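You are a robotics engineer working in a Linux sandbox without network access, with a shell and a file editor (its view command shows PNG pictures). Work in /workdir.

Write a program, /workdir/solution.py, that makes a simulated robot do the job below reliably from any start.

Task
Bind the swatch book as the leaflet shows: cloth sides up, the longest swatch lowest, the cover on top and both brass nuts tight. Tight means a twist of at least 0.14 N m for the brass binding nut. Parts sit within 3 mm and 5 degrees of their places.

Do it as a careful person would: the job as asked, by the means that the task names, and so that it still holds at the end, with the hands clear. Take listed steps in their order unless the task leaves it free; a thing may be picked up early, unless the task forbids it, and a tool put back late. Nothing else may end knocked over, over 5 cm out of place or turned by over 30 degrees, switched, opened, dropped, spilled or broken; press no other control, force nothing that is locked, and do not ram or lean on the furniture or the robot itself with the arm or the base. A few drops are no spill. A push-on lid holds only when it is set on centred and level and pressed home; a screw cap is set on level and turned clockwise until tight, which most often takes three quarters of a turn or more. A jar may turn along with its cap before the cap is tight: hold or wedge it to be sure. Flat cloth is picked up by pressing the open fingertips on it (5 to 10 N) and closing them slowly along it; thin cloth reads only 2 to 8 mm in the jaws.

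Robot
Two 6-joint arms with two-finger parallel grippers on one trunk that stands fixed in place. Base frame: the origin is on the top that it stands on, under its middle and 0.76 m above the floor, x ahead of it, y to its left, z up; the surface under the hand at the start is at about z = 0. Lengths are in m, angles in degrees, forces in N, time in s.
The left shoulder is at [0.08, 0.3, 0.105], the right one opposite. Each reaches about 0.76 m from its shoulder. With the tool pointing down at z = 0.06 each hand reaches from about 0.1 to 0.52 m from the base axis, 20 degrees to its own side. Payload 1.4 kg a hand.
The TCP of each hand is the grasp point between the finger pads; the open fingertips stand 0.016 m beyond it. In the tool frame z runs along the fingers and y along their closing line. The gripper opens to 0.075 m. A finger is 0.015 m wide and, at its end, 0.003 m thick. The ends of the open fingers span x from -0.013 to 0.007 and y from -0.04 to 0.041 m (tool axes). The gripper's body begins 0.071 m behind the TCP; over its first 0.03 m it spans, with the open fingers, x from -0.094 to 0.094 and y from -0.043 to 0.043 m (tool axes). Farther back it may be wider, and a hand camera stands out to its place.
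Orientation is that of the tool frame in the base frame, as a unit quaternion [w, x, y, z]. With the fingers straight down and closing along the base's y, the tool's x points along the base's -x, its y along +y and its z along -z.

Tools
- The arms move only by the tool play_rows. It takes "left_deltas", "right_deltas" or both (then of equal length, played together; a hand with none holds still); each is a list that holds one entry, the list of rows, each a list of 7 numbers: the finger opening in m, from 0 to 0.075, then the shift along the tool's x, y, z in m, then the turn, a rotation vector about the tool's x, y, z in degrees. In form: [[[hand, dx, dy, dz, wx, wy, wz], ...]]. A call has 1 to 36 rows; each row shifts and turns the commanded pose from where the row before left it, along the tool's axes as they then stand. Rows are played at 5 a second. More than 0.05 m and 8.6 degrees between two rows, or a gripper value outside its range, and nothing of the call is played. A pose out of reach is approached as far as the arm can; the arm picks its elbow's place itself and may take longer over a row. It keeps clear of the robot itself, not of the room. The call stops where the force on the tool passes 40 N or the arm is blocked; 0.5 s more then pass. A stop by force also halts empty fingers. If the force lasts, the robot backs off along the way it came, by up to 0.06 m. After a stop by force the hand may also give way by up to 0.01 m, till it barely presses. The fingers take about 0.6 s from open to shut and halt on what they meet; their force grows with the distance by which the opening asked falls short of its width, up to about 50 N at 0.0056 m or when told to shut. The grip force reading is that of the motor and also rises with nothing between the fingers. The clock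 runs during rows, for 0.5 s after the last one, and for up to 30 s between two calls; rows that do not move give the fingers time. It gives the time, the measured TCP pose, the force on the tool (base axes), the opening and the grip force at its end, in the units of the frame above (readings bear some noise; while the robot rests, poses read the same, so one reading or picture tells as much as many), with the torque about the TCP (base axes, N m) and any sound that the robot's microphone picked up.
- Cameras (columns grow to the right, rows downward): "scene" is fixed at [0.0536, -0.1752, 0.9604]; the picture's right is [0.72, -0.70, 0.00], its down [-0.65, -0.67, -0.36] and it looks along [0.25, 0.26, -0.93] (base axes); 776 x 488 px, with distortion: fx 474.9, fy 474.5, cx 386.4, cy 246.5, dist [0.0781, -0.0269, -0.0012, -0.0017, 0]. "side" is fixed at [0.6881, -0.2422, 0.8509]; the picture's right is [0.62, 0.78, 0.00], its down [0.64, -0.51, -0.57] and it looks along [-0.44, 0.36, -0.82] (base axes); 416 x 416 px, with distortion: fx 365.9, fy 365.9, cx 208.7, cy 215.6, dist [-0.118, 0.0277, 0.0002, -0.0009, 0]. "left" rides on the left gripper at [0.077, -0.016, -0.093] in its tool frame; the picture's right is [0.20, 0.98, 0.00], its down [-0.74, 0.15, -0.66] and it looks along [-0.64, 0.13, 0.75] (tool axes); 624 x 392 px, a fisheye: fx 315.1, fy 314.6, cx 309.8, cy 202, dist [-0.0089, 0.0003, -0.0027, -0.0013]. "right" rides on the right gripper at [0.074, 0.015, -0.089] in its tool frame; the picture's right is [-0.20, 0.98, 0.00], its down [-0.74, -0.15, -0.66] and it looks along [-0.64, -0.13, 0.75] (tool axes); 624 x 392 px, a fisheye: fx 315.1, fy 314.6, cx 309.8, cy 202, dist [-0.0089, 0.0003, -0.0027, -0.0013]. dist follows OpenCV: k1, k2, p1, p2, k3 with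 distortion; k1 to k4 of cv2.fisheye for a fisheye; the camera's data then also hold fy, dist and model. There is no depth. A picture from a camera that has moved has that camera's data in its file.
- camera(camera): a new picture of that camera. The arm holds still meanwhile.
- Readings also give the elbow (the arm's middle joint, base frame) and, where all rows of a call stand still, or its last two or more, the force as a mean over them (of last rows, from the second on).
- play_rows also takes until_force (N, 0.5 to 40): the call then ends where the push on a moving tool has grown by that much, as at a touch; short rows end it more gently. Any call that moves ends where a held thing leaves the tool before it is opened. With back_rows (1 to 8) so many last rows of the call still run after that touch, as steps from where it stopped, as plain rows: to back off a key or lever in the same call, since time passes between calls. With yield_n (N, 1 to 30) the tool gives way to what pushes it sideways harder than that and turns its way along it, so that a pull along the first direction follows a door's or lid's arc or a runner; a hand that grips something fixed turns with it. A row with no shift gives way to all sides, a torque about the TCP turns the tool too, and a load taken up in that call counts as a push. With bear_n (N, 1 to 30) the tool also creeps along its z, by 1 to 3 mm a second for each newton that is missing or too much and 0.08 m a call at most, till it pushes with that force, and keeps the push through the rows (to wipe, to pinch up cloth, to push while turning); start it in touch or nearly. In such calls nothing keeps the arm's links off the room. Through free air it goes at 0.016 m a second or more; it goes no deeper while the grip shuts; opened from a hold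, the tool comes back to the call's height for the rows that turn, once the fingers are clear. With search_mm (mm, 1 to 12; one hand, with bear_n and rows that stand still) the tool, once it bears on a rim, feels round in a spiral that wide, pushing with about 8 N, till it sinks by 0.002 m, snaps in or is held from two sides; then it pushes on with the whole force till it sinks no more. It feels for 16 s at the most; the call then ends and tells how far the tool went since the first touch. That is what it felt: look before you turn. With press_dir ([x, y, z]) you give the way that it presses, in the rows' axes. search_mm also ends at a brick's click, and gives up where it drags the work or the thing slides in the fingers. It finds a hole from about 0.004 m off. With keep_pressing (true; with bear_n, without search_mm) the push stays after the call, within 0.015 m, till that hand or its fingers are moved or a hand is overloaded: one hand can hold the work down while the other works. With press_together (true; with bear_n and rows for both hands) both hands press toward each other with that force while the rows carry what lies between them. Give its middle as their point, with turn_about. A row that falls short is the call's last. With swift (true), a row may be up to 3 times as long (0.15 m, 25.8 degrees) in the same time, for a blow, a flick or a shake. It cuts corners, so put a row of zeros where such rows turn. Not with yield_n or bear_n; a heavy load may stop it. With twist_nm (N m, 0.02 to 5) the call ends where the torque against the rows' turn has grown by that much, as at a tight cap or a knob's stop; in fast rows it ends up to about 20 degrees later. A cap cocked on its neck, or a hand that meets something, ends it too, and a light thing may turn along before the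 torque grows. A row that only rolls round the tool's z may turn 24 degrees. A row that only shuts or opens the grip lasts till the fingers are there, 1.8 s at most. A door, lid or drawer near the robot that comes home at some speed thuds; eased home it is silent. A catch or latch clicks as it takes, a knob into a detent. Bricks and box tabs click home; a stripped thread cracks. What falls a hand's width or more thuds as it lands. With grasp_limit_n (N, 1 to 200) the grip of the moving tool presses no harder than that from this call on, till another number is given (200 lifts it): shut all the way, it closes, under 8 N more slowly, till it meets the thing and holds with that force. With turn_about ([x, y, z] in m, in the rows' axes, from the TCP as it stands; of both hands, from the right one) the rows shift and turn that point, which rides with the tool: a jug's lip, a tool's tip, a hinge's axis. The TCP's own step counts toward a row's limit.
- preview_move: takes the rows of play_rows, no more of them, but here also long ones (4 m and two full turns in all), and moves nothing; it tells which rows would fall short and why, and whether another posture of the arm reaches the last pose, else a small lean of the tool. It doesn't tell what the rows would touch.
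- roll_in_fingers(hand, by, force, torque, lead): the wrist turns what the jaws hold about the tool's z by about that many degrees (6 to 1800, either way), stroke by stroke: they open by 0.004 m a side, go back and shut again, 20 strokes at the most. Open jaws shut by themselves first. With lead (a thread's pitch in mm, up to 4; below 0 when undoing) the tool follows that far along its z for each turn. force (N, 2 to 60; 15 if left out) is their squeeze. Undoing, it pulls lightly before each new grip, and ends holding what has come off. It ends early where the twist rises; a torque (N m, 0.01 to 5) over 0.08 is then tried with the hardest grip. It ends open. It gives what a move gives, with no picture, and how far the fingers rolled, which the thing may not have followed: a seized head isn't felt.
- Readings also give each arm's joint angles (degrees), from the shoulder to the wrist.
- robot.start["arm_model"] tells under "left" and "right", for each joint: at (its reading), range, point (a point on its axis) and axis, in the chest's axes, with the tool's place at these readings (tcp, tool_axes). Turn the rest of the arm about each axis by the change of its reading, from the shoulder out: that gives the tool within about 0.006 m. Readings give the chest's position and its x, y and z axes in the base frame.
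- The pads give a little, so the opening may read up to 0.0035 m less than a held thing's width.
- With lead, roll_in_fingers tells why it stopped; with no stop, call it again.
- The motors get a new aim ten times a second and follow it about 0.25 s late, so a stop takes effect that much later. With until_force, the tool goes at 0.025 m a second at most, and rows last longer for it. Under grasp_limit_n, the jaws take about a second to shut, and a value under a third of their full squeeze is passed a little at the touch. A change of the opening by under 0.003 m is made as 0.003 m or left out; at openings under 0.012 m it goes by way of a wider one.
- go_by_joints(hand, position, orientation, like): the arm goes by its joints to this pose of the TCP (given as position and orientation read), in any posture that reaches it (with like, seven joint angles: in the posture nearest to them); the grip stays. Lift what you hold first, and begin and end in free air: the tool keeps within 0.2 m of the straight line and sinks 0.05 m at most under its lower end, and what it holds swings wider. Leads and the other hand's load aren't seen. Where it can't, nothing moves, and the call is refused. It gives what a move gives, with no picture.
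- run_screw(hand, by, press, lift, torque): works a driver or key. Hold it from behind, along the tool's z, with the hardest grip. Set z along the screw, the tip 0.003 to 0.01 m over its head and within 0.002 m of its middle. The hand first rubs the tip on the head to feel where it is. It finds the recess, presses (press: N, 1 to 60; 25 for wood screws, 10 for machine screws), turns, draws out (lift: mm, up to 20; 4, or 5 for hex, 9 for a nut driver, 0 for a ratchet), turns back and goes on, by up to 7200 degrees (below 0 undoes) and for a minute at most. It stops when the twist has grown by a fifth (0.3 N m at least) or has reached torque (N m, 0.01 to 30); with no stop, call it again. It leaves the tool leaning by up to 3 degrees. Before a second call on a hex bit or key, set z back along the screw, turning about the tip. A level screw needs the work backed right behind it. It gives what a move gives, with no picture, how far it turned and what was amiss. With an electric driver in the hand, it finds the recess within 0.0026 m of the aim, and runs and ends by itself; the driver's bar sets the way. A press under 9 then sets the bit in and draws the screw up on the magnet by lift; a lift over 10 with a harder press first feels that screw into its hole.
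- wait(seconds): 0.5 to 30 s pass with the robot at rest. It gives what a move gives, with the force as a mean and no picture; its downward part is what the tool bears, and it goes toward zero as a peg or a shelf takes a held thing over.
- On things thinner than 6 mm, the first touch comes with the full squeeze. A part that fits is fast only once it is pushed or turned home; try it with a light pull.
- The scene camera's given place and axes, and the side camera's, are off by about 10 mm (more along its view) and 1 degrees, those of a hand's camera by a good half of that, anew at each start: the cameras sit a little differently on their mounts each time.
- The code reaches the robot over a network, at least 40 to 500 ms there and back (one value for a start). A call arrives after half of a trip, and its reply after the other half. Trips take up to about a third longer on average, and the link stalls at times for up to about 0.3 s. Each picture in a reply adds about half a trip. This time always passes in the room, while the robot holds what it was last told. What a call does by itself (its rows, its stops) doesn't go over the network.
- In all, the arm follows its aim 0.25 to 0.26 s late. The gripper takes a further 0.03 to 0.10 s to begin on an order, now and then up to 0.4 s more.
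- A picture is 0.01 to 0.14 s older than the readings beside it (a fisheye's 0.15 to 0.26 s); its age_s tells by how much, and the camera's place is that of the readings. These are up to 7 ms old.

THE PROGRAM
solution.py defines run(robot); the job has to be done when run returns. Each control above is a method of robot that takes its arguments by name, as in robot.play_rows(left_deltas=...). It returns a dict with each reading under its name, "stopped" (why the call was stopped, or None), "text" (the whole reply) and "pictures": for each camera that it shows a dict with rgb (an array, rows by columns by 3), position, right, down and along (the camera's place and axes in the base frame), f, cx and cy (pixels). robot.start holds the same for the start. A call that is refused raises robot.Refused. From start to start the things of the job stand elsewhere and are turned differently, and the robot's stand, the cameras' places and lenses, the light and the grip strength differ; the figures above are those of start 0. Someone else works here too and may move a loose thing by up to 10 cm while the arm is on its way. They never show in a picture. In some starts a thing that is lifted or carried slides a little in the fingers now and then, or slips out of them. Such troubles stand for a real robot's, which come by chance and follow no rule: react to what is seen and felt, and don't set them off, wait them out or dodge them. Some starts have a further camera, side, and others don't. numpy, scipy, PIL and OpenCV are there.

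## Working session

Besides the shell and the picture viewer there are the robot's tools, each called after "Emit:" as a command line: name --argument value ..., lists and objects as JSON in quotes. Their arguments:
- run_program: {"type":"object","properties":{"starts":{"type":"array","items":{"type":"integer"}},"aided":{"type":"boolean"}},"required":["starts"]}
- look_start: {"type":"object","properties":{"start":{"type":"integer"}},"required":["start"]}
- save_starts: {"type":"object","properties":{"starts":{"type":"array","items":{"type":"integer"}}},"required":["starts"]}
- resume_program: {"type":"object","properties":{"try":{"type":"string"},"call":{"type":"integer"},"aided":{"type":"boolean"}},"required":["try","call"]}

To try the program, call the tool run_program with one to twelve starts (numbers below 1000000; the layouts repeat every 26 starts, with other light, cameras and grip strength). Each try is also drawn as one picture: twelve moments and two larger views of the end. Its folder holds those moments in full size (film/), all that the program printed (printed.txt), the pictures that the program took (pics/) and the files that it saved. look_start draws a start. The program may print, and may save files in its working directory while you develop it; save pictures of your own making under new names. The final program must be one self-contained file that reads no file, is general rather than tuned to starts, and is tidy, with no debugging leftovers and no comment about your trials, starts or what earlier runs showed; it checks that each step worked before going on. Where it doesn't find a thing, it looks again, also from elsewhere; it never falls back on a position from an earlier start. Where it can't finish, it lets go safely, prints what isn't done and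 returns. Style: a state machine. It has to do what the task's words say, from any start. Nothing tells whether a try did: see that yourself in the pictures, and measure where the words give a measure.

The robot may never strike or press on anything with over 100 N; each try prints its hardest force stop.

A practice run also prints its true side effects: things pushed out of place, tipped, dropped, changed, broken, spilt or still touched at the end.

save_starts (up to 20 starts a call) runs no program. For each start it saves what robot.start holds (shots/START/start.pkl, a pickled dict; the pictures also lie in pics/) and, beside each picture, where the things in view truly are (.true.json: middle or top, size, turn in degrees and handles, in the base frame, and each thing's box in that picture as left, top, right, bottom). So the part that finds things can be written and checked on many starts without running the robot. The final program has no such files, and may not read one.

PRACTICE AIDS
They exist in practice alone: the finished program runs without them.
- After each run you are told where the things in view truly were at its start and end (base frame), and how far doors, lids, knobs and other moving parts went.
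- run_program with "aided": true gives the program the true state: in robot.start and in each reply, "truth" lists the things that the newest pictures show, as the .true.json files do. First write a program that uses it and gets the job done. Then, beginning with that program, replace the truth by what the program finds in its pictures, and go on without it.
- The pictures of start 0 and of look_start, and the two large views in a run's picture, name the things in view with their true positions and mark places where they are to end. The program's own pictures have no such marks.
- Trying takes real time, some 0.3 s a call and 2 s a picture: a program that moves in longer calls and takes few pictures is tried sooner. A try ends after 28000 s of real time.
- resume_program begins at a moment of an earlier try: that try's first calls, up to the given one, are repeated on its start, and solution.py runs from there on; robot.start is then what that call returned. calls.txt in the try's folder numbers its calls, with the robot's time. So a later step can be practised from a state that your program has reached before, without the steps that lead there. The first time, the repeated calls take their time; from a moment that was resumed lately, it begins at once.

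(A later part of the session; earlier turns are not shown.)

```bash
cd /workdir && cat src/c_find.py src/d_arm.py
```

```text
# --------------------------------------------------------------------------------------------
# Finding things anywhere on the bench
# --------------------------------------------------------------------------------------------

class LevelView:
    """A picture spread out on a level plane, as maps of edge strength for twelve directions."""
    CELL, DIRECTIONS, MARGIN, UNSEEN = 2 * MM, 12, 90, 0.15

    def __init__(self, picture, height):
        self.height = height
        xs, ys = (np.arange(low, high, self.CELL / 2) for low, high in BENCH)
        grid = np.stack(np.broadcast_arrays(xs[:, None], ys[None, :], height), -1)
        pixels = picture.project(carry(inverse(picture.eye), grid))
        lab = cv2.pyrDown(picture.sample(picture.lab, pixels))
        clear = picture.sample(picture.clear, pixels, cv2.INTER_NEAREST)[::2, ::2]
        clear = cv2.erode(np.ascontiguousarray(clear), np.ones((5, 5), np.uint8))
        left, top, self.columns, self.rows = cv2.boundingRect(clear)
        self.corner = np.array([xs[2 * top], ys[2 * left]])
        window = np.s_[top:top + self.rows, left:left + self.columns]
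        by_x, by_y = (slope[window] for slope in np.gradient(lab, axis=(0, 1)))
        angles = np.arange(self.DIRECTIONS) * np.pi / self.DIRECTIONS
        slopes = [np.linalg.norm(by_y * np.cos(angle) - by_x * np.sin(angle), axis=2) for angle in angles]
        self.maps = []
        for index, across in enumerate(slopes):
            edge = np.maximum(across - slopes[index - self.DIRECTIONS // 2], 0)
            edge = np.where(clear[window] > 0, edge / (edge + 2.5), self.UNSEEN)
            self.maps.append(np.pad(edge.astype(np.float32), self.MARGIN, constant_values=self.UNSEEN))

    def support(self, run, yaw):
        """For each cell, the mean edge strength along a run that is laid there with this yaw."""
        axes = turn(z=yaw)[:2, :2].T
        cells = (run[:, :2] @ axes / self.CELL).round().astype(int) + self.MARGIN
        directions = ((np.arctan2(run[:, 4], run[:, 3]) + yaw) * self.DIRECTIONS / np.pi).round().astype(int)
        total = np.zeros((self.rows, self.columns), np.float32)
        for (row, column), direction in zip(cells, directions % self.DIRECTIONS):
            total += self.maps[direction][row:row + self.rows, column:column + self.columns]
        return total / len(run)

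    def search(self, runs, yaws, count):
        """The poses at which all runs of an outline are best supported, the best first."""
        if not self.rows:
            return []
        best, best_yaw = np.zeros((2, self.rows, self.columns), np.float32)
        for yaw in yaws:
            score = np.prod([self.support(run, yaw) for run in runs], axis=0)
            best_yaw[score > best] = yaw
            best = np.maximum(best, score)
        best **= 1 / len(runs)
        peaks = np.argwhere((best >= cv2.dilate(best, np.ones((9, 9), np.uint8))) & (best > 1.8 * self.UNSEEN))
        peaks = sorted(map(tuple, peaks), key=lambda peak: -best[peak])[:count]
        return [flat(*(self.corner + self.CELL * np.array(peak)), self.height, float(best_yaw[peak])) for peak in peaks]


class Face:
    """The top face of a thing, straightened out of a picture. Its coordinates are millimetres."""

    def __init__(self, picture, in_camera, x_range=(-45, 165), y_range=(-26, 27)):
        self.x, self.y = np.meshgrid(np.arange(*x_range), np.arange(*y_range))
        pixels = picture.project(carry(in_camera, np.stack([self.x, self.y, 0 * self.x], -1) * MM))
        self.lab = cv2.GaussianBlur(picture.sample(picture.lab, pixels), (0, 0), 0.8)
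        self.usable = picture.sample(picture.clear, pixels, cv2.INTER_NEAREST) > 0

    def difference(self, region):
        """How far each sample's colour is from the colour of this region."""
        return np.linalg.norm(self.lab - np.median(self.lab[region], axis=0), axis=2)

    def unevenness(self, region):
        """How far this region's colours stray from one colour, or else from a smooth shading."""
        x, y, colours = self.x[region], self.y[region], self.lab[region]
        terms = np.c_[np.ones(len(x)), x, y, x * x, x * y, y * y]
        shading = terms @ np.linalg.lstsq(terms, colours, rcond=None)[0]
        return min(np.percentile(np.linalg.norm(colours - smooth, axis=1), 80)
                   for smooth in (np.median(colours, axis=0), shading))

    def has_hole(self, x):
        distance = np.hypot(self.x - x / MM, self.y) * MM
        ring = (distance > HOLE_RADIUS + 2.5 * MM) & (distance < HOLE_RADIUS + 5.5 * MM)
        difference = self.difference(ring)
        return difference[distance < 0.7 * HOLE_RADIUS].max() > 1.75 * np.percentile(difference[ring], 75) + 1

    def cloth_end(self, low, high):
        """Where the cloth's colour stops in two lanes beside the middle line; NaN if that is hidden."""
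        lanes = (np.abs(self.y[:, 0]) >= low) & (np.abs(self.y[:, 0]) < high)
        usable = self.usable[lanes, 1:] & self.usable[lanes, :-1]
        steps = (np.diff(self.lab[lanes], axis=1) * usable[..., None]).sum(0) / (usable.sum(0)[:, None] + 1e-6)
        shade = unit(np.median(self.lab[np.hypot(self.x, self.y) < 12], axis=0) + (16, 0, 0))
        steps -= 0.4 * np.outer(steps @ shade, shade)  # a shadow only scales the colour
        for index in np.flatnonzero(self.x[0, 4:-9] > 40):
            if usable[:, index + 7].mean() < 0.3:
                break
            change, shading = steps[index:index + 8].sum(0), steps[index - 8:index].sum(0)
            if min(np.linalg.norm(change), np.linalg.norm(change - shading)) > 7.5:
                sharpest = np.linalg.norm(steps[index + 3:index + 12], axis=1).argmax()
                return (self.x[0, index + 3 + sharpest] + 0.5) * MM
        return np.nan

    def length(self):
        """From where the cloth ends or the label begins; the cover has no label, and its dark side adds to it."""
        end, label = self.cloth_end(19, 24) - SPINE, self.cloth_end(0, 13) - SPINE
        if abs(end - label) < 3 * MM and end < LENGTHS[-2]:
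            return min(end, LENGTHS[-1])
        return np.fmin(end, label + LABEL)


@dataclass(eq=False)
class Spot:
    """A sight of a loose part. A nut's length is 0, that of a plate with a hidden end NaN."""
    length: float
    frame: np.ndarray
    distance: float

    def mismatch(self, part):
        if np.isnan(self.length):
            return 10 * MM if part.length else np.inf
        error = abs(self.length - part.length)
        return error if error < (5.5 * MM if self.distance < NEAR else 14 * MM) else np.inf

    def footprint(self):
        if self.length == 0:
            return carry(self.frame, Nut.footprint)
        return carry(self.frame, patch((SPINE, SPINE + np.fmin(self.length, LENGTHS[0])), WIDTH / 2))


def find_jig(picture):
    """The best fit of the jig, with the book's back in it, or None."""
    def outline(eye):
        return jig_outline(eye) | posts_outline(0, (0, 1), eye)

    from_above = jig_outline(np.array([JIG_MIDDLE, 0, 1]))
    runs = [run[::2] for name in ("inner", "outer") for run in np.split(from_above[name], (32, 72))]
    middle, fits = shift(JIG_MIDDLE, 0, BACK_TOP), []
    for height in (-0.012, 0.009, 0.03):
        for frame, yaw in product(LevelView(picture, height).search(runs, np.arange(0, 180, 3) * DEG, 2), (0, np.pi)):
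            guess = inverse(picture.eye) @ frame @ flat(JIG_MIDDLE, 0, 0, yaw) @ inverse(middle)
            fits.append(picture.fit(outline, guess, ROUGHLY, picture.reach(guess, 3 * MM)))
    steps = np.diag([4 * DEG, 3 * DEG, 2 * DEG, 6 * MM, 3 * MM, 6 * MM])
    jolts = [middle @ twist(step) @ inverse(middle) for step in (*steps, *-steps)]
    fits = [picture.polished(fit, outline, jolts) for fit in sorted(fits, key=attrgetter("score"))[-3:]]
    fits = [fit for fit in fits if min(fit.share("inner"), fit.share("outer")) > 0.65 and fit.count() > 150
            and max(fit.count("post 0"), fit.count("post 1")) > 24]
    return max(fits, key=attrgetter("score"), default=None)


def find_plates(picture, height):
    hole_end = partial(plate_outline, LENGTHS[-1], with_end=False)
    runs = [run[::2] for run in hole_end(None).values()]
    for frame in LevelView(picture, height).search(runs, np.arange(0, 360, 3) * DEG, 14):
        guess = inverse(picture.eye) @ frame
        fit = picture.fit(hole_end, guess, ROUGHLY, picture.reach(guess, 3 * MM))
        face = Face(picture, fit.in_camera)
        cloth = (np.abs(face.x) < 33) & (face.y > -12) & (face.y < 23)
        shares = fit.share("near"), fit.share("far"), max(fit.share("spine"), fit.share("hole 0", "hole 1"))
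        if min(shares) > 0.3 and np.mean(shares) > 0.62 and face.unevenness(cloth) < 14:
            length = face.length()
            holes_needed = 1 if abs(length - LENGTHS[-1]) < 3 * MM else 2
            if sum(face.has_hole(x) for x in HOLES) >= holes_needed:
                if length > LENGTHS[-1] and np.linalg.norm(guess[:3, 3]) < NEAR:
                    sides = partial(plate_outline, length, with_end=False)
                    fit = picture.fit(sides, fit.in_camera, ROUGHLY, 3)
                    length = Face(picture, fit.in_camera).length()
                yield Spot(length, picture.eye @ fit.in_camera, np.linalg.norm(fit.in_camera[:3, 3]))


def find_nuts(picture, height):
    rim, bore = arc((0, 0, 0), NUT_RADIUS, 24), arc((0, 0, 0), NUT_BORE, 8)
    for frame in LevelView(picture, height).search([*np.split(rim, 3), bore], [0], 8):
        guess = inverse(picture.eye) @ frame
        fit = picture.fit(nut_outline, guess, ROUGHLY, picture.reach(guess, 2 * MM))
        face = Face(picture, fit.in_camera, (-17, 18), (-17, 18))
        radius = np.hypot(face.x, face.y)
        top, around = (radius > 4.5) & (radius < 9), (radius > 13) & (radius < 16)
        lightness = face.lab[..., 0]
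        if (fit.share("rim") > 0.84 and fit.share("bore") > 0.3
                and lightness[radius < 2].min() < np.percentile(lightness[top], 25) - 4
                and np.percentile(face.difference(top)[around], 30) > 22):
            yield Spot(0.0, picture.eye @ fit.in_camera, np.linalg.norm(fit.in_camera[:3, 3]))


# --------------------------------------------------------------------------------------------
# An arm: kinematics, calibration from what its camera sees, and motion
# --------------------------------------------------------------------------------------------

class Setback(Exception):
    """A step did not work as meant."""


def lifted(tool):
    """The pose at travelling height, or above."""
    return shift(z=max(0.0, TRAVEL - tool[2, 3])) @ tool


class Arm:
    JOINTS = [0, 1, 3, 4, 5, 6]
    # Calibration: joint offsets, joint sag per lever, camera mount, the jig's x, y and yaw.
    PRIOR = np.r_[np.zeros(6), 0, -0.03, -0.02, -0.15, -0.25, 0, np.zeros(9)]
    PRIOR_SPREAD = np.r_[0.009, 0.015, 0.015, 0.04, 0.04, 0.04, 1e-6, 0.04, 0.04, 0.1, 0.15, 1e-6,
                         [0.008] * 3, [0.006] * 3, 0.02, 0.02, 0.03]
    FRICTION = 0.2 * DEG
    AHEAD, FOLDED = np.radians((0, 25, 75, 80, 90, 0)), np.radians((0, -20, 95, 85, 90, 0))
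    PLAY = spread(0.12 * DEG, 0.12 * DEG, 0.6 * MM, 0.4 * MM)

    def __init__(self, robot, side):
        self.robot, self.side = robot, side
        start = robot.start
        model = start["arm_model"][side]
        chest = pose(np.array(start["chest axes"]).T, start["chest position"])
        self.home = np.radians(model["at"])[self.JOINTS]
        self.limits = np.radians(model["range"])[self.JOINTS]
        self.points = carry(chest, np.array(model["point"])[self.JOINTS])
        axes = np.array(model["axis"])[self.JOINTS] @ chest[:3, :3].T
        self.axes = axes / np.linalg.norm(axes, axis=1, keepdims=True)
        self.home_tool = chest @ pose(Rotation.from_matrix(np.array(model["tool_axes"]).T).as_matrix(), model["tcp"])
        self.parked = self.FOLDED + (60 * DEG * np.sign(self.points[0, 1] * self.axes[0, 2]), 0, 0, 0, 0, 0)
        self.take(start)
        self.command = self.read_tool
        self.trim = np.zeros(6)
        self.jaws = self.sent_jaws = WIDE_OPEN
        self.stopped, self.caution = False, 0.0
        self.nominal_mount = inverse(self.read_tool) @ camera_pose(start["pictures"][side])
        self.sightings, self.mount_fits, self.first_jig = [], [], None
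        self.adopt(self.PRIOR)

    # Kinematics

    def chain(self, joints):
        """The tool's pose, and each joint's twist in the base frame."""
        frame, twists = np.eye(4), np.empty((6, 6))
        for index, (point, axis, angle) in enumerate(zip(self.points, self.axes, joints - self.home)):
            (x, y, z), (a, b, c) = frame[:3, :3] @ point + frame[:3, 3], frame[:3, :3] @ axis
            twists[:, index] = a, b, c, y * c - z * b, z * a - x * c, x * b - y * a
            rotation = cv2.Rodrigues(axis * angle)[0]
            frame = frame @ pose(rotation, point - rotation @ point)
        return frame @ self.home_tool, twists

    def levers(self, joints):
        tool, twists = self.chain(joints)
        x, y, _ = carry(tool, (-0.04, 0, -0.12))
        return twists[5] + twists[0] * y - twists[1] * x

    def true_chain(self, joints, levers=None):
        levers = self.levers(joints) if levers is None else levers
        tool, twists = self.chain(joints + self.calibration[:6] + self.calibration[6:12] * levers)
        twists[3:] += self.datum_lever @ twists[:3]
        return self.datum @ tool, twists

    def solve(self, goal, joints, chain=None):
        """Joints near the given ones that put the tool at the goal, and how far they miss it."""
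        joints, scale = joints.copy(), np.repeat([0.2, 1.0], 3)
        for _ in range(25):
            tool, twists = (chain or self.true_chain)(joints)
            error = untwist(inverse(tool) @ goal) * scale
            if np.linalg.norm(error) < 2e-5:
                break
            jacobian = (adjoint(inverse(tool)) @ twists) * scale[:, None]
            step = np.linalg.solve(jacobian.T @ jacobian + 2e-5 * np.eye(6), jacobian.T @ error)
            joints += step * min(1.0, 0.4 / (np.abs(step).max() + 1e-9))
        return joints, np.linalg.norm(error)

    def solve_bent(self, goal, joints, least):
        """Joints for the goal, drawn toward the arm's base until the elbow is bent at least by this angle."""
        for inward in np.arange(0, 0.1, 2 * MM):
            found = self.solve(shift(*-inward * unit(self.outward(goal))) @ goal, joints)[0]
            if found[2] >= least:
                break
        return found

    def outward(self, frame):
        """The level way from the arm's base to a frame."""
        return (frame[:3, 3] - self.points[0]) * (1, 1, 0)

    def overreach(self, tool):
        """How far hand and wrist stand out past the leaflet, which leans back, or what stands upright to its right."""
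        x, y, z = np.vstack([carry(tool, HAND), carry(tool, WRIST) + WRIST_BULGE * unit(self.outward(tool))]).T
        lean = 0 if self.first_jig is None else np.interp(self.jig[1, 3] - y, LEAFLET_END, (LEAFLET_LEAN, 0))
        return max(0.0, *(x + self.caution - LEAFLET_FOOT - lean * z))

    def rough_posture(self, goal):
        bearing = np.arctan2(*self.outward(goal @ shift(-0.044, 0, -0.185))[1::-1])
        roll = wrapped(yaw_of(goal) - bearing - np.pi)
        return np.r_[bearing * np.sign(self.axes[0, 2]), np.radians([25, 80, 70, 90]), roll * np.sign(self.axes[5, 2])]

    def posture(self, goal):
        """The elbow-up joints for a tool pose, and the angle by which they keep off their limits."""
        joints, miss = self.solve(goal, self.rough_posture(goal))
        room = np.minimum(joints - self.limits[:, 0], self.limits[:, 1] - joints) - (0, 0, 26 * DEG, 0, 0, 0)
        return joints, room.min() if miss < 0.5 * MM else -np.inf

    def reaches(self, *goals, margin=2 * DEG):
        return (all(abs(self.rough_posture(goal)[5]) < self.limits[5, 1] + 15 * DEG for goal in goals)
                and all(self.posture(goal)[1] > margin for goal in goals))

    # Calibration

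    @property
    def mount(self):
        return self.nominal_mount @ twist(self.calibration[12:18])

    @property
    def jig(self):
        x, y, yaw = self.calibration[18:]
        return self.first_jig @ flat(x, y, 0, yaw)

    @property
    def jig_sights(self):
        return sum(sighting[-1] is None for sighting in self.sightings)

    @property
    def tool(self):
        return self.true_chain(self.joints)[0]

    def eye_at(self, joints):
        return self.true_chain(joints)[0] @ self.mount

    def learn_mount(self, picture):
        """Find the camera's place on the hand from the fingers in its picture."""
        outline, guess = partial(finger_outline, self.opening), inverse(self.nominal_mount)
        lever = adjoint(self.nominal_mount)
        doubt = lever @ np.diag(self.PRIOR_SPREAD[12:18] ** 2) @ lever.T
        starts = [picture.best_shift(outline, shift(z=depth) @ guess, guess[:2, :3], 11 * MM, MM, picture.lens)
                  for depth in np.arange(-15, 16, 6) * MM]
        fit = max((picture.fit(outline, guess, doubt, 6, picture.lens, start) for start in starts), key=Fit.count)
        if min(fit.share("one"), fit.share("other")) < 0.6:
            return False
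        self.mount_fits.append((untwist(guess @ inverse(fit.in_camera)), lever.T @ fit.information @ lever))
        self.calibrate()
        return True

    def learn(self, picture, fit, height=None):
        """Calibrate with a sight of the jig, or of a thing that lies level at a known height."""
        noise = np.linalg.inv(fit.information + np.linalg.inv(spread(0.5, 0.5, 0.1, 0.1))) + self.PLAY
        if height is not None:
            noise += spread(0.15 * DEG, 1.0, 1.0, 0.3 * MM)
        joints = picture.joints
        self.sightings.append((joints, self.levers(joints), fit.in_camera, np.linalg.inv(noise), height))
        self.calibrate()
        picture.eye = self.eye_at(joints)

    def adopt(self, calibration):
        """Take on a calibration. Its datum: with the arm straight ahead, the TCP is where it is read."""
        self.calibration, levers = calibration, self.levers(self.AHEAD)
        tool, twists = self.chain(self.AHEAD + calibration[:6] + calibration[6:12] * levers)
        self.datum = shift(*(self.chain(self.AHEAD)[0] - tool)[:3, 3])
        self.datum_lever = adjoint(self.datum)[3:, :3]
        moves = -(adjoint(shift(*-tool[:3, 3])) @ twists)[3:]
        self.datum_moves = np.hstack([moves, moves * levers])

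    def calibrate(self):
        for _ in range(3):
            normal = np.diag(self.PRIOR_SPREAD ** -2)
            gradient = normal @ (self.calibration - self.PRIOR)
            for value, information in self.mount_fits:
                normal[12:18, 12:18] += information
                gradient[12:18] += information @ (self.calibration[12:18] - value)
            for joints, levers, in_camera, information, height in self.sightings:
                tool, twists = self.true_chain(joints, levers)
                seen = tool @ self.mount @ in_camera
                error = untwist(inverse(self.jig if height is None else levelled(seen, height)) @ seen)
                moves = np.hstack([twists, twists * levers])
                moves[3:] += self.datum_moves
                jig_moves = -np.eye(6)[:, [3, 4, 2]] * (height is None)
                jacobian = np.hstack([adjoint(inverse(seen)) @ moves, adjoint(inverse(in_camera)), jig_moves])
                weight = information / max(1.0, np.sqrt(error @ information @ error / 12))
                normal += jacobian.T @ weight @ jacobian
                gradient += jacobian.T @ weight @ error
            self.adopt(self.calibration - np.linalg.solve(normal, gradient))

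    # Readings

    def take(self, reply):
        side = self.side
        w, x, y, z = reply[f"{side}_orientation"]
        self.read_tool = pose(Rotation.from_quat([x, y, z, w]).as_matrix(), reply[f"{side}_position"])
        rough = np.radians(reply[f"{side}_joint angles"])[self.JOINTS]
        self.joints = self.solve(self.read_tool, rough, self.chain)[0]
        self.opening = reply[f"{side}_opening"]
        self.force = np.array(reply.get(f"{side}_mean force", reply[f"{side}_wrist_force"]))
        self.reply = reply

    def picture_from(self, data):
        """A picture of the hand's camera, with the hand itself masked out."""
        picture = Picture(data, self.eye_at(self.joints))
        picture.joints = self.joints
        camera = inverse(self.mount)
        bodies = [box_edges((-0.09, 0.012), (-0.07, 0.07), (-0.1, -0.066))]
        corner = FINGER_EDGES + (0, self.opening / 2, 0)
        base = np.vstack([(6 * MM, self.opening / 2, -0.056), corner[5] + [(0, 2 * MM, -9 * MM), (-0.05, 0, -0.02)]])
        for part in (corner[[0, 1, 2, 3, 4]], np.vstack([corner[[1, 2, 4, 5]], base])):
            bodies += [part, part * (1, -1, 1)]
        picture.clear = picture.without(*(carry(camera, body) for body in bodies))
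        return picture

    def look(self):
        return self.picture_from(self.robot.camera(camera=self.side)["pictures"][self.side])

    # Motion

    def row(self, start, end):
        step = untwist(inverse(start) @ end)
        return [float(value) for value in (self.jaws, *step[3:], *np.degrees(step[:3]))]

    def play(self, poses, hold, **options):
        """Set the jaws, then lead the command through these poses (as read); tell whether it got to the last."""
        frames = [self.command] * (1 if self.jaws == self.sent_jaws else 2)
        most = 20 * DEG if options.get("swift") else 8.4 * DEG
        for goal in poses:
            last, step = frames[-1], untwist(inverse(frames[-1]) @ goal)
            count = max(1, int(np.ceil(max(np.linalg.norm(step[:3]) / most, np.linalg.norm(step[3:]) / 0.045))))
            frames += [blend(last, goal, (index + 1) / count) for index in range(count)]
        frames += frames[-1:] * hold
        return all(self.play_rows(frames[first:first + 37], **options) for first in range(0, len(frames) - 1, 36))

    def play_rows(self, frames, **options):
        rows = [self.row(start, end) for start, end in zip(frames, frames[1:])]
        self.take(self.robot.play_rows(**{f"{self.side}_deltas": [rows]}, **options))
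        self.command, self.sent_jaws = frames[-1], self.jaws
        self.stopped = bool(self.reply["stopped"] or "out of reach" in self.reply["text"])
        self.caution += 8 * MM * ("leant on" in self.reply["text"])
        lag = untwist(inverse(self.command) @ self.read_tool)
        lags = np.linalg.norm(lag[3:]) > 0.025 or np.linalg.norm(lag[:3]) > 6 * DEG
        at_ease = self.tool[2, 3] > TRAVEL - 8 * MM and self.joints[2] > 60 * DEG
        if self.stopped or (lags and at_ease):
            self.resync()
        return not (self.stopped or lags)

    def resync(self):
        """Infer the command from where the arm rests."""
        self.command = self.chain(self.joints + self.trim)[0]

    def follow(self, path, hold=1, **options):
        """Move along a path of joints, leading each by what its friction would make it trail."""
        poses = []
        for last, goal in zip([self.joints] + path, path):
            lead = self.trim + self.FRICTION * np.clip((goal - last) / (0.1 * DEG), -1, 1)
            for joints in self.paced(last, goal):
                poses.append(self.chain(np.clip(joints + lead, *(self.limits + (DEG, -DEG)).T))[0])
        return self.play(poses, hold, **options)

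    def paced(self, last, goal):
        """A step of the joints in as many pieces as it needs, for a nearly straight arm sways if it bends fast."""
        pace = np.interp(min(last[2], goal[2]) / DEG, (25, 60, 70), (0.8, 7, 10)) * DEG
        return np.linspace(last, goal, int(abs(goal[2] - last[2]) / pace) + 2)[1:]

    def retrim(self, joints):
        self.trim = np.clip(self.trim + 0.4 * (joints - self.joints), -1.5 * DEG, 1.5 * DEG)

    def straight(self, *goals, step=0.02, angle=8.01 * DEG):
        """The path of joints for straight lines through true tool poses."""
        path, last = [self.joints], self.tool
        for goal in goals:
            way = untwist(inverse(last) @ goal)
            count = max(1, int(np.ceil(max(np.linalg.norm(way[:3]) / angle, np.linalg.norm(way[3:]) / step))))
            for index in range(count):
                path.append(self.solve_bent(blend(last, goal, (index + 1) / count), path[-1], 35 * DEG))
            last = goal
        return path[1:]

    def curve(self, first, final):
        """The path of joints round the arm's base, arching over the book and clear of the leaflet."""
        start, goal = self.true_chain(first)[0], self.true_chain(final)[0]
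        steps = max(np.abs(final - first).max() / (6.5 * DEG), np.linalg.norm((goal - start)[:3, 3]) / 0.028) + 1
        path, allowed = [], (self.overreach(start), self.overreach(goal))
        for share in np.linspace(0, 1, int(steps) + 2)[1:]:
            share -= 0.3 * np.sin(2 * np.pi * share) / (2 * np.pi)
            joints = first + share * (final - first)
            frame = self.true_chain(joints)[0]
            arch = min(TRAVEL + 0.01, *(end[2, 3] + 0.6 * apart(end, frame) for end in (start, goal)))
            frame[2, 3] = max(frame[2, 3], arch, start[2, 3] + share * (goal[2, 3] - start[2, 3]))
            frame[0, 3] = min(frame[0, 3], max(start[0, 3], goal[0, 3], LEAFLET_FOOT - 0.08))
            frame[0, 3] -= max(0.0, self.overreach(frame) - np.interp(share, (0, 1), allowed))
            path.append(self.solve_bent(frame, joints, min(joints[2] - DEG, 40 * DEG)))
        return path

    def route(self, *postures):
        """The path of joints through free air to these postures; a low hand rises first, a parked one turns in."""
        path = [self.joints]
        if self.tool[2, 3] < TRAVEL - 0.015:
            path += self.straight(lifted(self.tool))
        for posture in (self.FOLDED,) * self.is_parked + postures:
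            path += self.curve(path[-1], posture)
        return path[1:]

    def sketch(self, *postures, short_rows=0):
        """The route to these postures as rows for a preview: up to nine long ones, then the short last ones."""
        path = self.route(*postures)
        split = max(0, len(path) - short_rows)
        path = path[:split][::-(split // 9 + 1)][::-1] + path[split:]
        poses = [self.chain(joints + self.trim)[0] for joints in path]
        return [self.row(start, end) for start, end in zip([self.command] + poses, poses)]

    def travel(self, path, hold):
        if not self.follow(path, hold):
            raise Setback(f"the {self.side} arm was stopped: {self.reply['stopped'] or 'it fell short'}")

    def glide(self, *goals, step=0.02, hold=1):
        self.travel(self.straight(*goals, step=step), hold)

    def swing(self, *postures):
        self.travel(self.route(*postures), 2)
        self.retrim(postures[-1])

    def swing_to(self, goal):
        self.swing(self.posture(goal)[0])

    def look_from(self, posture):
        """A picture from this posture, or from as near to it as the arm gets."""
        with suppress(Setback):
            self.swing(posture)
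        return self.look()

    def rise(self, step=8 * MM):
        """Lift the hand to its travelling height; aslant, toward open ground, if the robot itself is in the way."""
        try:
            self.glide(lifted(self.tool), step=step)
        except Setback:
            if "would meet" not in self.reply["text"]:
                raise
            self.glide(shift(*0.03 * unit((0.25, 0, 0) - self.outward(self.tool))) @ lifted(self.tool), step=step)

    @property
    def is_parked(self):
        return bool(np.abs(self.joints - self.parked).max() < 5 * DEG)

    def park(self):
        if not self.is_parked:
            self.swing(self.FOLDED, self.parked)

    def miss(self, goal):
        return np.linalg.norm(untwist(inverse(self.tool) @ goal) * (0.03, 0.03, 0.03, 1, 1, 0.5))

    def settle(self, goal, tolerance=0.6 * MM, tries=4):
        """Nudge the tool, in free air, until it rests on the goal."""
        for _ in range(tries):
            if self.miss(goal) < tolerance:
                break
            self.glide(goal)
            self.retrim(self.solve(goal, self.joints)[0])

    def set_jaws(self, opening, **options):
        self.jaws, self.sent_jaws = opening, None
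        self.play([], 0, **options)

    def let_go(self, opening):
        strained = self.stopped
        self.set_jaws(opening)
        if strained:
            self.resync()
```

```bash
cd /workdir && cat src/e_parts.py
```

```text
# --------------------------------------------------------------------------------------------
# The parts, and how the hand takes them. A grip is the tool's pose in the part's frame.
# --------------------------------------------------------------------------------------------

def pinch(x, depth, yaw, pitch):
    """The grip that has the fingertips this deep below the part's top face."""
    return flat(x, 0, -depth, yaw) @ DOWNWARD @ turn(y=pitch) @ shift(z=-FINGERTIP)


def fingertip_height(tool):
    return carry(tool, FINGER_EDGES[:2])[:, 2].min()


class Room:
    """A map of how far each place on the bench is from the nearest of some points."""
    CELL = 3 * MM

    def __init__(self, points):
        self.map = np.ones([int((high - low) / self.CELL) for low, high in BENCH], np.uint8)
        self.map[self.cells(points)] = 0
        self.map = cv2.distanceTransform(self.map, cv2.DIST_L2, 5) * self.CELL

    def cells(self, points):
        return tuple(np.clip((points[..., axis] - low) / self.CELL, 0, self.map.shape[axis] - 1).astype(int)
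                     for axis, (low, _) in enumerate(BENCH))

    def around(self, points):
        return self.map[self.cells(points)].min(-1)


class Plate:
    """A swatch or the cover; `layer` counts up from the book's back."""
    width, height, gap, squeeze, size_doubt = WIDTH, THICKNESS, WIDE_OPEN, 25, 0.002
    levels, level_doubt = (THICKNESS, REST_TOP + THICKNESS), 4.5 * MM
    posts, bores, sink = (0, 1), HOLES, 3.2 * MM
    find = staticmethod(find_plates)

    def __init__(self, layer):
        self.length, is_cover = LENGTHS[layer], layer == len(LENGTHS) - 1
        self.name = "the cover" if is_cover else f"the swatch of {self.length / MM:.0f} mm"
        self.middle = SPINE + self.length / 2
        self.seat = shift(z=stack_top(layer + 1))
        self.outline = cover_outline if is_cover else partial(plate_outline, self.length)
        self.body = box_edges((SPINE, SPINE + self.length), (-WIDTH / 2, WIDTH / 2), (-THICKNESS, 0))
        self.footprint = patch((SPINE, SPINE + self.length), WIDTH / 2 + 12 * MM)

    def grips(self, frame, room):
        """Across the plate, from either end, with their costs: the best reach between the rest's rails."""
        deep = min(THICKNESS + 3 * MM, (frame @ shift(self.middle))[2, 3] + 0.5 * MM)
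        for offset, pitch, yaw in product((0, -0.03, 0.03, -0.05, 0.05), (0, -8, 8, -15, 15, -21, 21), (0, np.pi)):
            if abs(offset) < self.length / 2 - 0.012:
                depth = THICKNESS if abs(offset) == 0.03 else deep
                for roll in (0, -6, 6) if depth > THICKNESS + 2 * MM else (0,):
                    grip = turn(x=roll * DEG) @ pinch(self.middle + offset, depth, yaw, pitch * DEG)
                    yield frame, grip, abs(pitch) + 18 * bool(offset) - 20 * abs(offset) + 100 * bool(roll)

    def shows(self, fit):
        return (fit.count(*EDGES) > 35 and fit.share(*EDGES) > 0.7
                and max(fit.share("near", "far"), fit.share("hole 0", "hole 1")) > 0.7)


class Nut:
    """A binding nut, for the post with this index."""
    length, width, height, gap, squeeze, size_doubt = 0.0, 2 * NUT_RADIUS, NUT_HEIGHT, 40 * MM, 200, 0.025
    turning_gap, light_squeeze, ample_twist, least_twist = 35 * MM, 15, 0.22, 0.16
    levels, level_doubt = (stack_top(len(LENGTHS)) + NUT_HEIGHT, NUT_HEIGHT), 9 * MM
    middle, depth, bores, sink = 0.0, 10.5 * MM, (0.0,), 2.4 * MM
    find, outline = staticmethod(find_nuts), staticmethod(nut_outline)
    body = np.vstack([arc((0, 0, z), NUT_RADIUS, 16)[:, :3] for z in (-NUT_HEIGHT, 0)])
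    footprint, turning_grip = patch((-NUT_RADIUS, NUT_RADIUS), NUT_RADIUS), pinch(0, depth, 0, 0)

    def __init__(self, post):
        self.name = ("the first nut", "the second nut")[post]
        self.posts = (post,)
        self.seat = shift(HOLES[post], 0, stack_top(len(LENGTHS)) + NUT_HEIGHT)

    def grips(self, frame, room):
        """From all sides, with their costs: the best keep the fingers off other things."""
        fingers = np.array(list(product((-8 * MM, 4 * MM, 16 * MM), (-25 * MM, 25 * MM), [0])))
        for yaw in np.arange(0, 360, 15) * DEG:
            turned = flat(*frame[:3, 3], yaw)
            cramped = max(0.0, 15 * MM - room.around(carry(turned, fingers)))
            for pitch in (0, -10, 10, -20, 20, -30, 30):
                yield turned, pinch(0, self.depth, 0, pitch * DEG), abs(pitch) + 4 * cramped / MM + 3 * abs(np.cos(yaw))

    def stroke(self, arm, frame):
        """The yaws through which this arm can turn the nut with upright fingers."""
        yaws = sweep(arm, frame, inverse(self.turning_grip))
        if len(yaws) < 4:
            raise Setback("the arm cannot turn it")
        return yaws

    def shows(self, fit):
        return fit.share("rim") > 0.5 and fit.share("rim", "bore") > 0.55 and fit.count() > 35


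def view_of(arm, part, frame, grip):
    """The tool's pose, drawn back from a grip and kept off the arm's base, at which its camera sees the whole part."""
    back = np.sign(grip[0, 0]) * max(0.0, part.length / 2 - 0.04)
    off_middle = (grip @ shift(z=FINGERTIP))[0, 3] - part.middle
    view = frame @ shift(back - off_middle) @ grip @ shift(z=-0.07)
    outward = arm.outward(view)
    return shift(*outward * max(0.0, 0.14 / np.linalg.norm(outward) - 1)) @ view


def stretch(arm, tool):
    """How far a pose lies beyond the arm's easy reach."""
    return max(0.0, np.linalg.norm(arm.outward(tool)) - 0.45)


def centred(held):
    """The hold as it is once the fingers have squared the part up and pushed it to their middle."""
    across = held[:3, 1] * np.sign(held[1, 1])
    squared = PADS @ turn(*np.cross(across, (0, 1, 0))) @ inverse(PADS) @ held
    return shift(y=-squared[1, 3]) @ squared


def upright(held, most):
    """The hold as it would be if the part had swung no farther than this between the pads."""
    swing = np.arctan2(-held[0, 2], -held[2, 2])
    return PADS @ turn(y=np.clip(swing, -most, most) - swing) @ inverse(PADS) @ held


def sweep(arm, axis, held):
    """The yaws, clockwise, through which this arm can turn a nut on an axis without letting go."""
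    middle = np.arctan2(*arm.outward(axis)[1::-1])
    yaws = middle + np.arange(104, -105, -8) * DEG
    good = np.r_[0, [arm.reaches(flat(*axis[:3, 3], yaw) @ inverse(held)) for yaw in yaws], 0]
    first, last = max(np.flatnonzero(np.diff(good)).reshape(-1, 2), key=np.ptp, default=(0, 0))
    return yaws[first:last]


@dataclass
class Plan:
    """How to take a part: directly to its posts, or else to a stopover on the bench, for another grip."""
    arm: Arm
    frame: np.ndarray
    grip: np.ndarray
    direct: bool = True

    @property
    def tool(self):
        return self.frame @ self.grip

    def is_like(self, other):
        return (self.arm is other.arm and apart(self.frame, other.frame) < 0.045
                and angle_between(self.tool, other.tool) < 35 * DEG)
```

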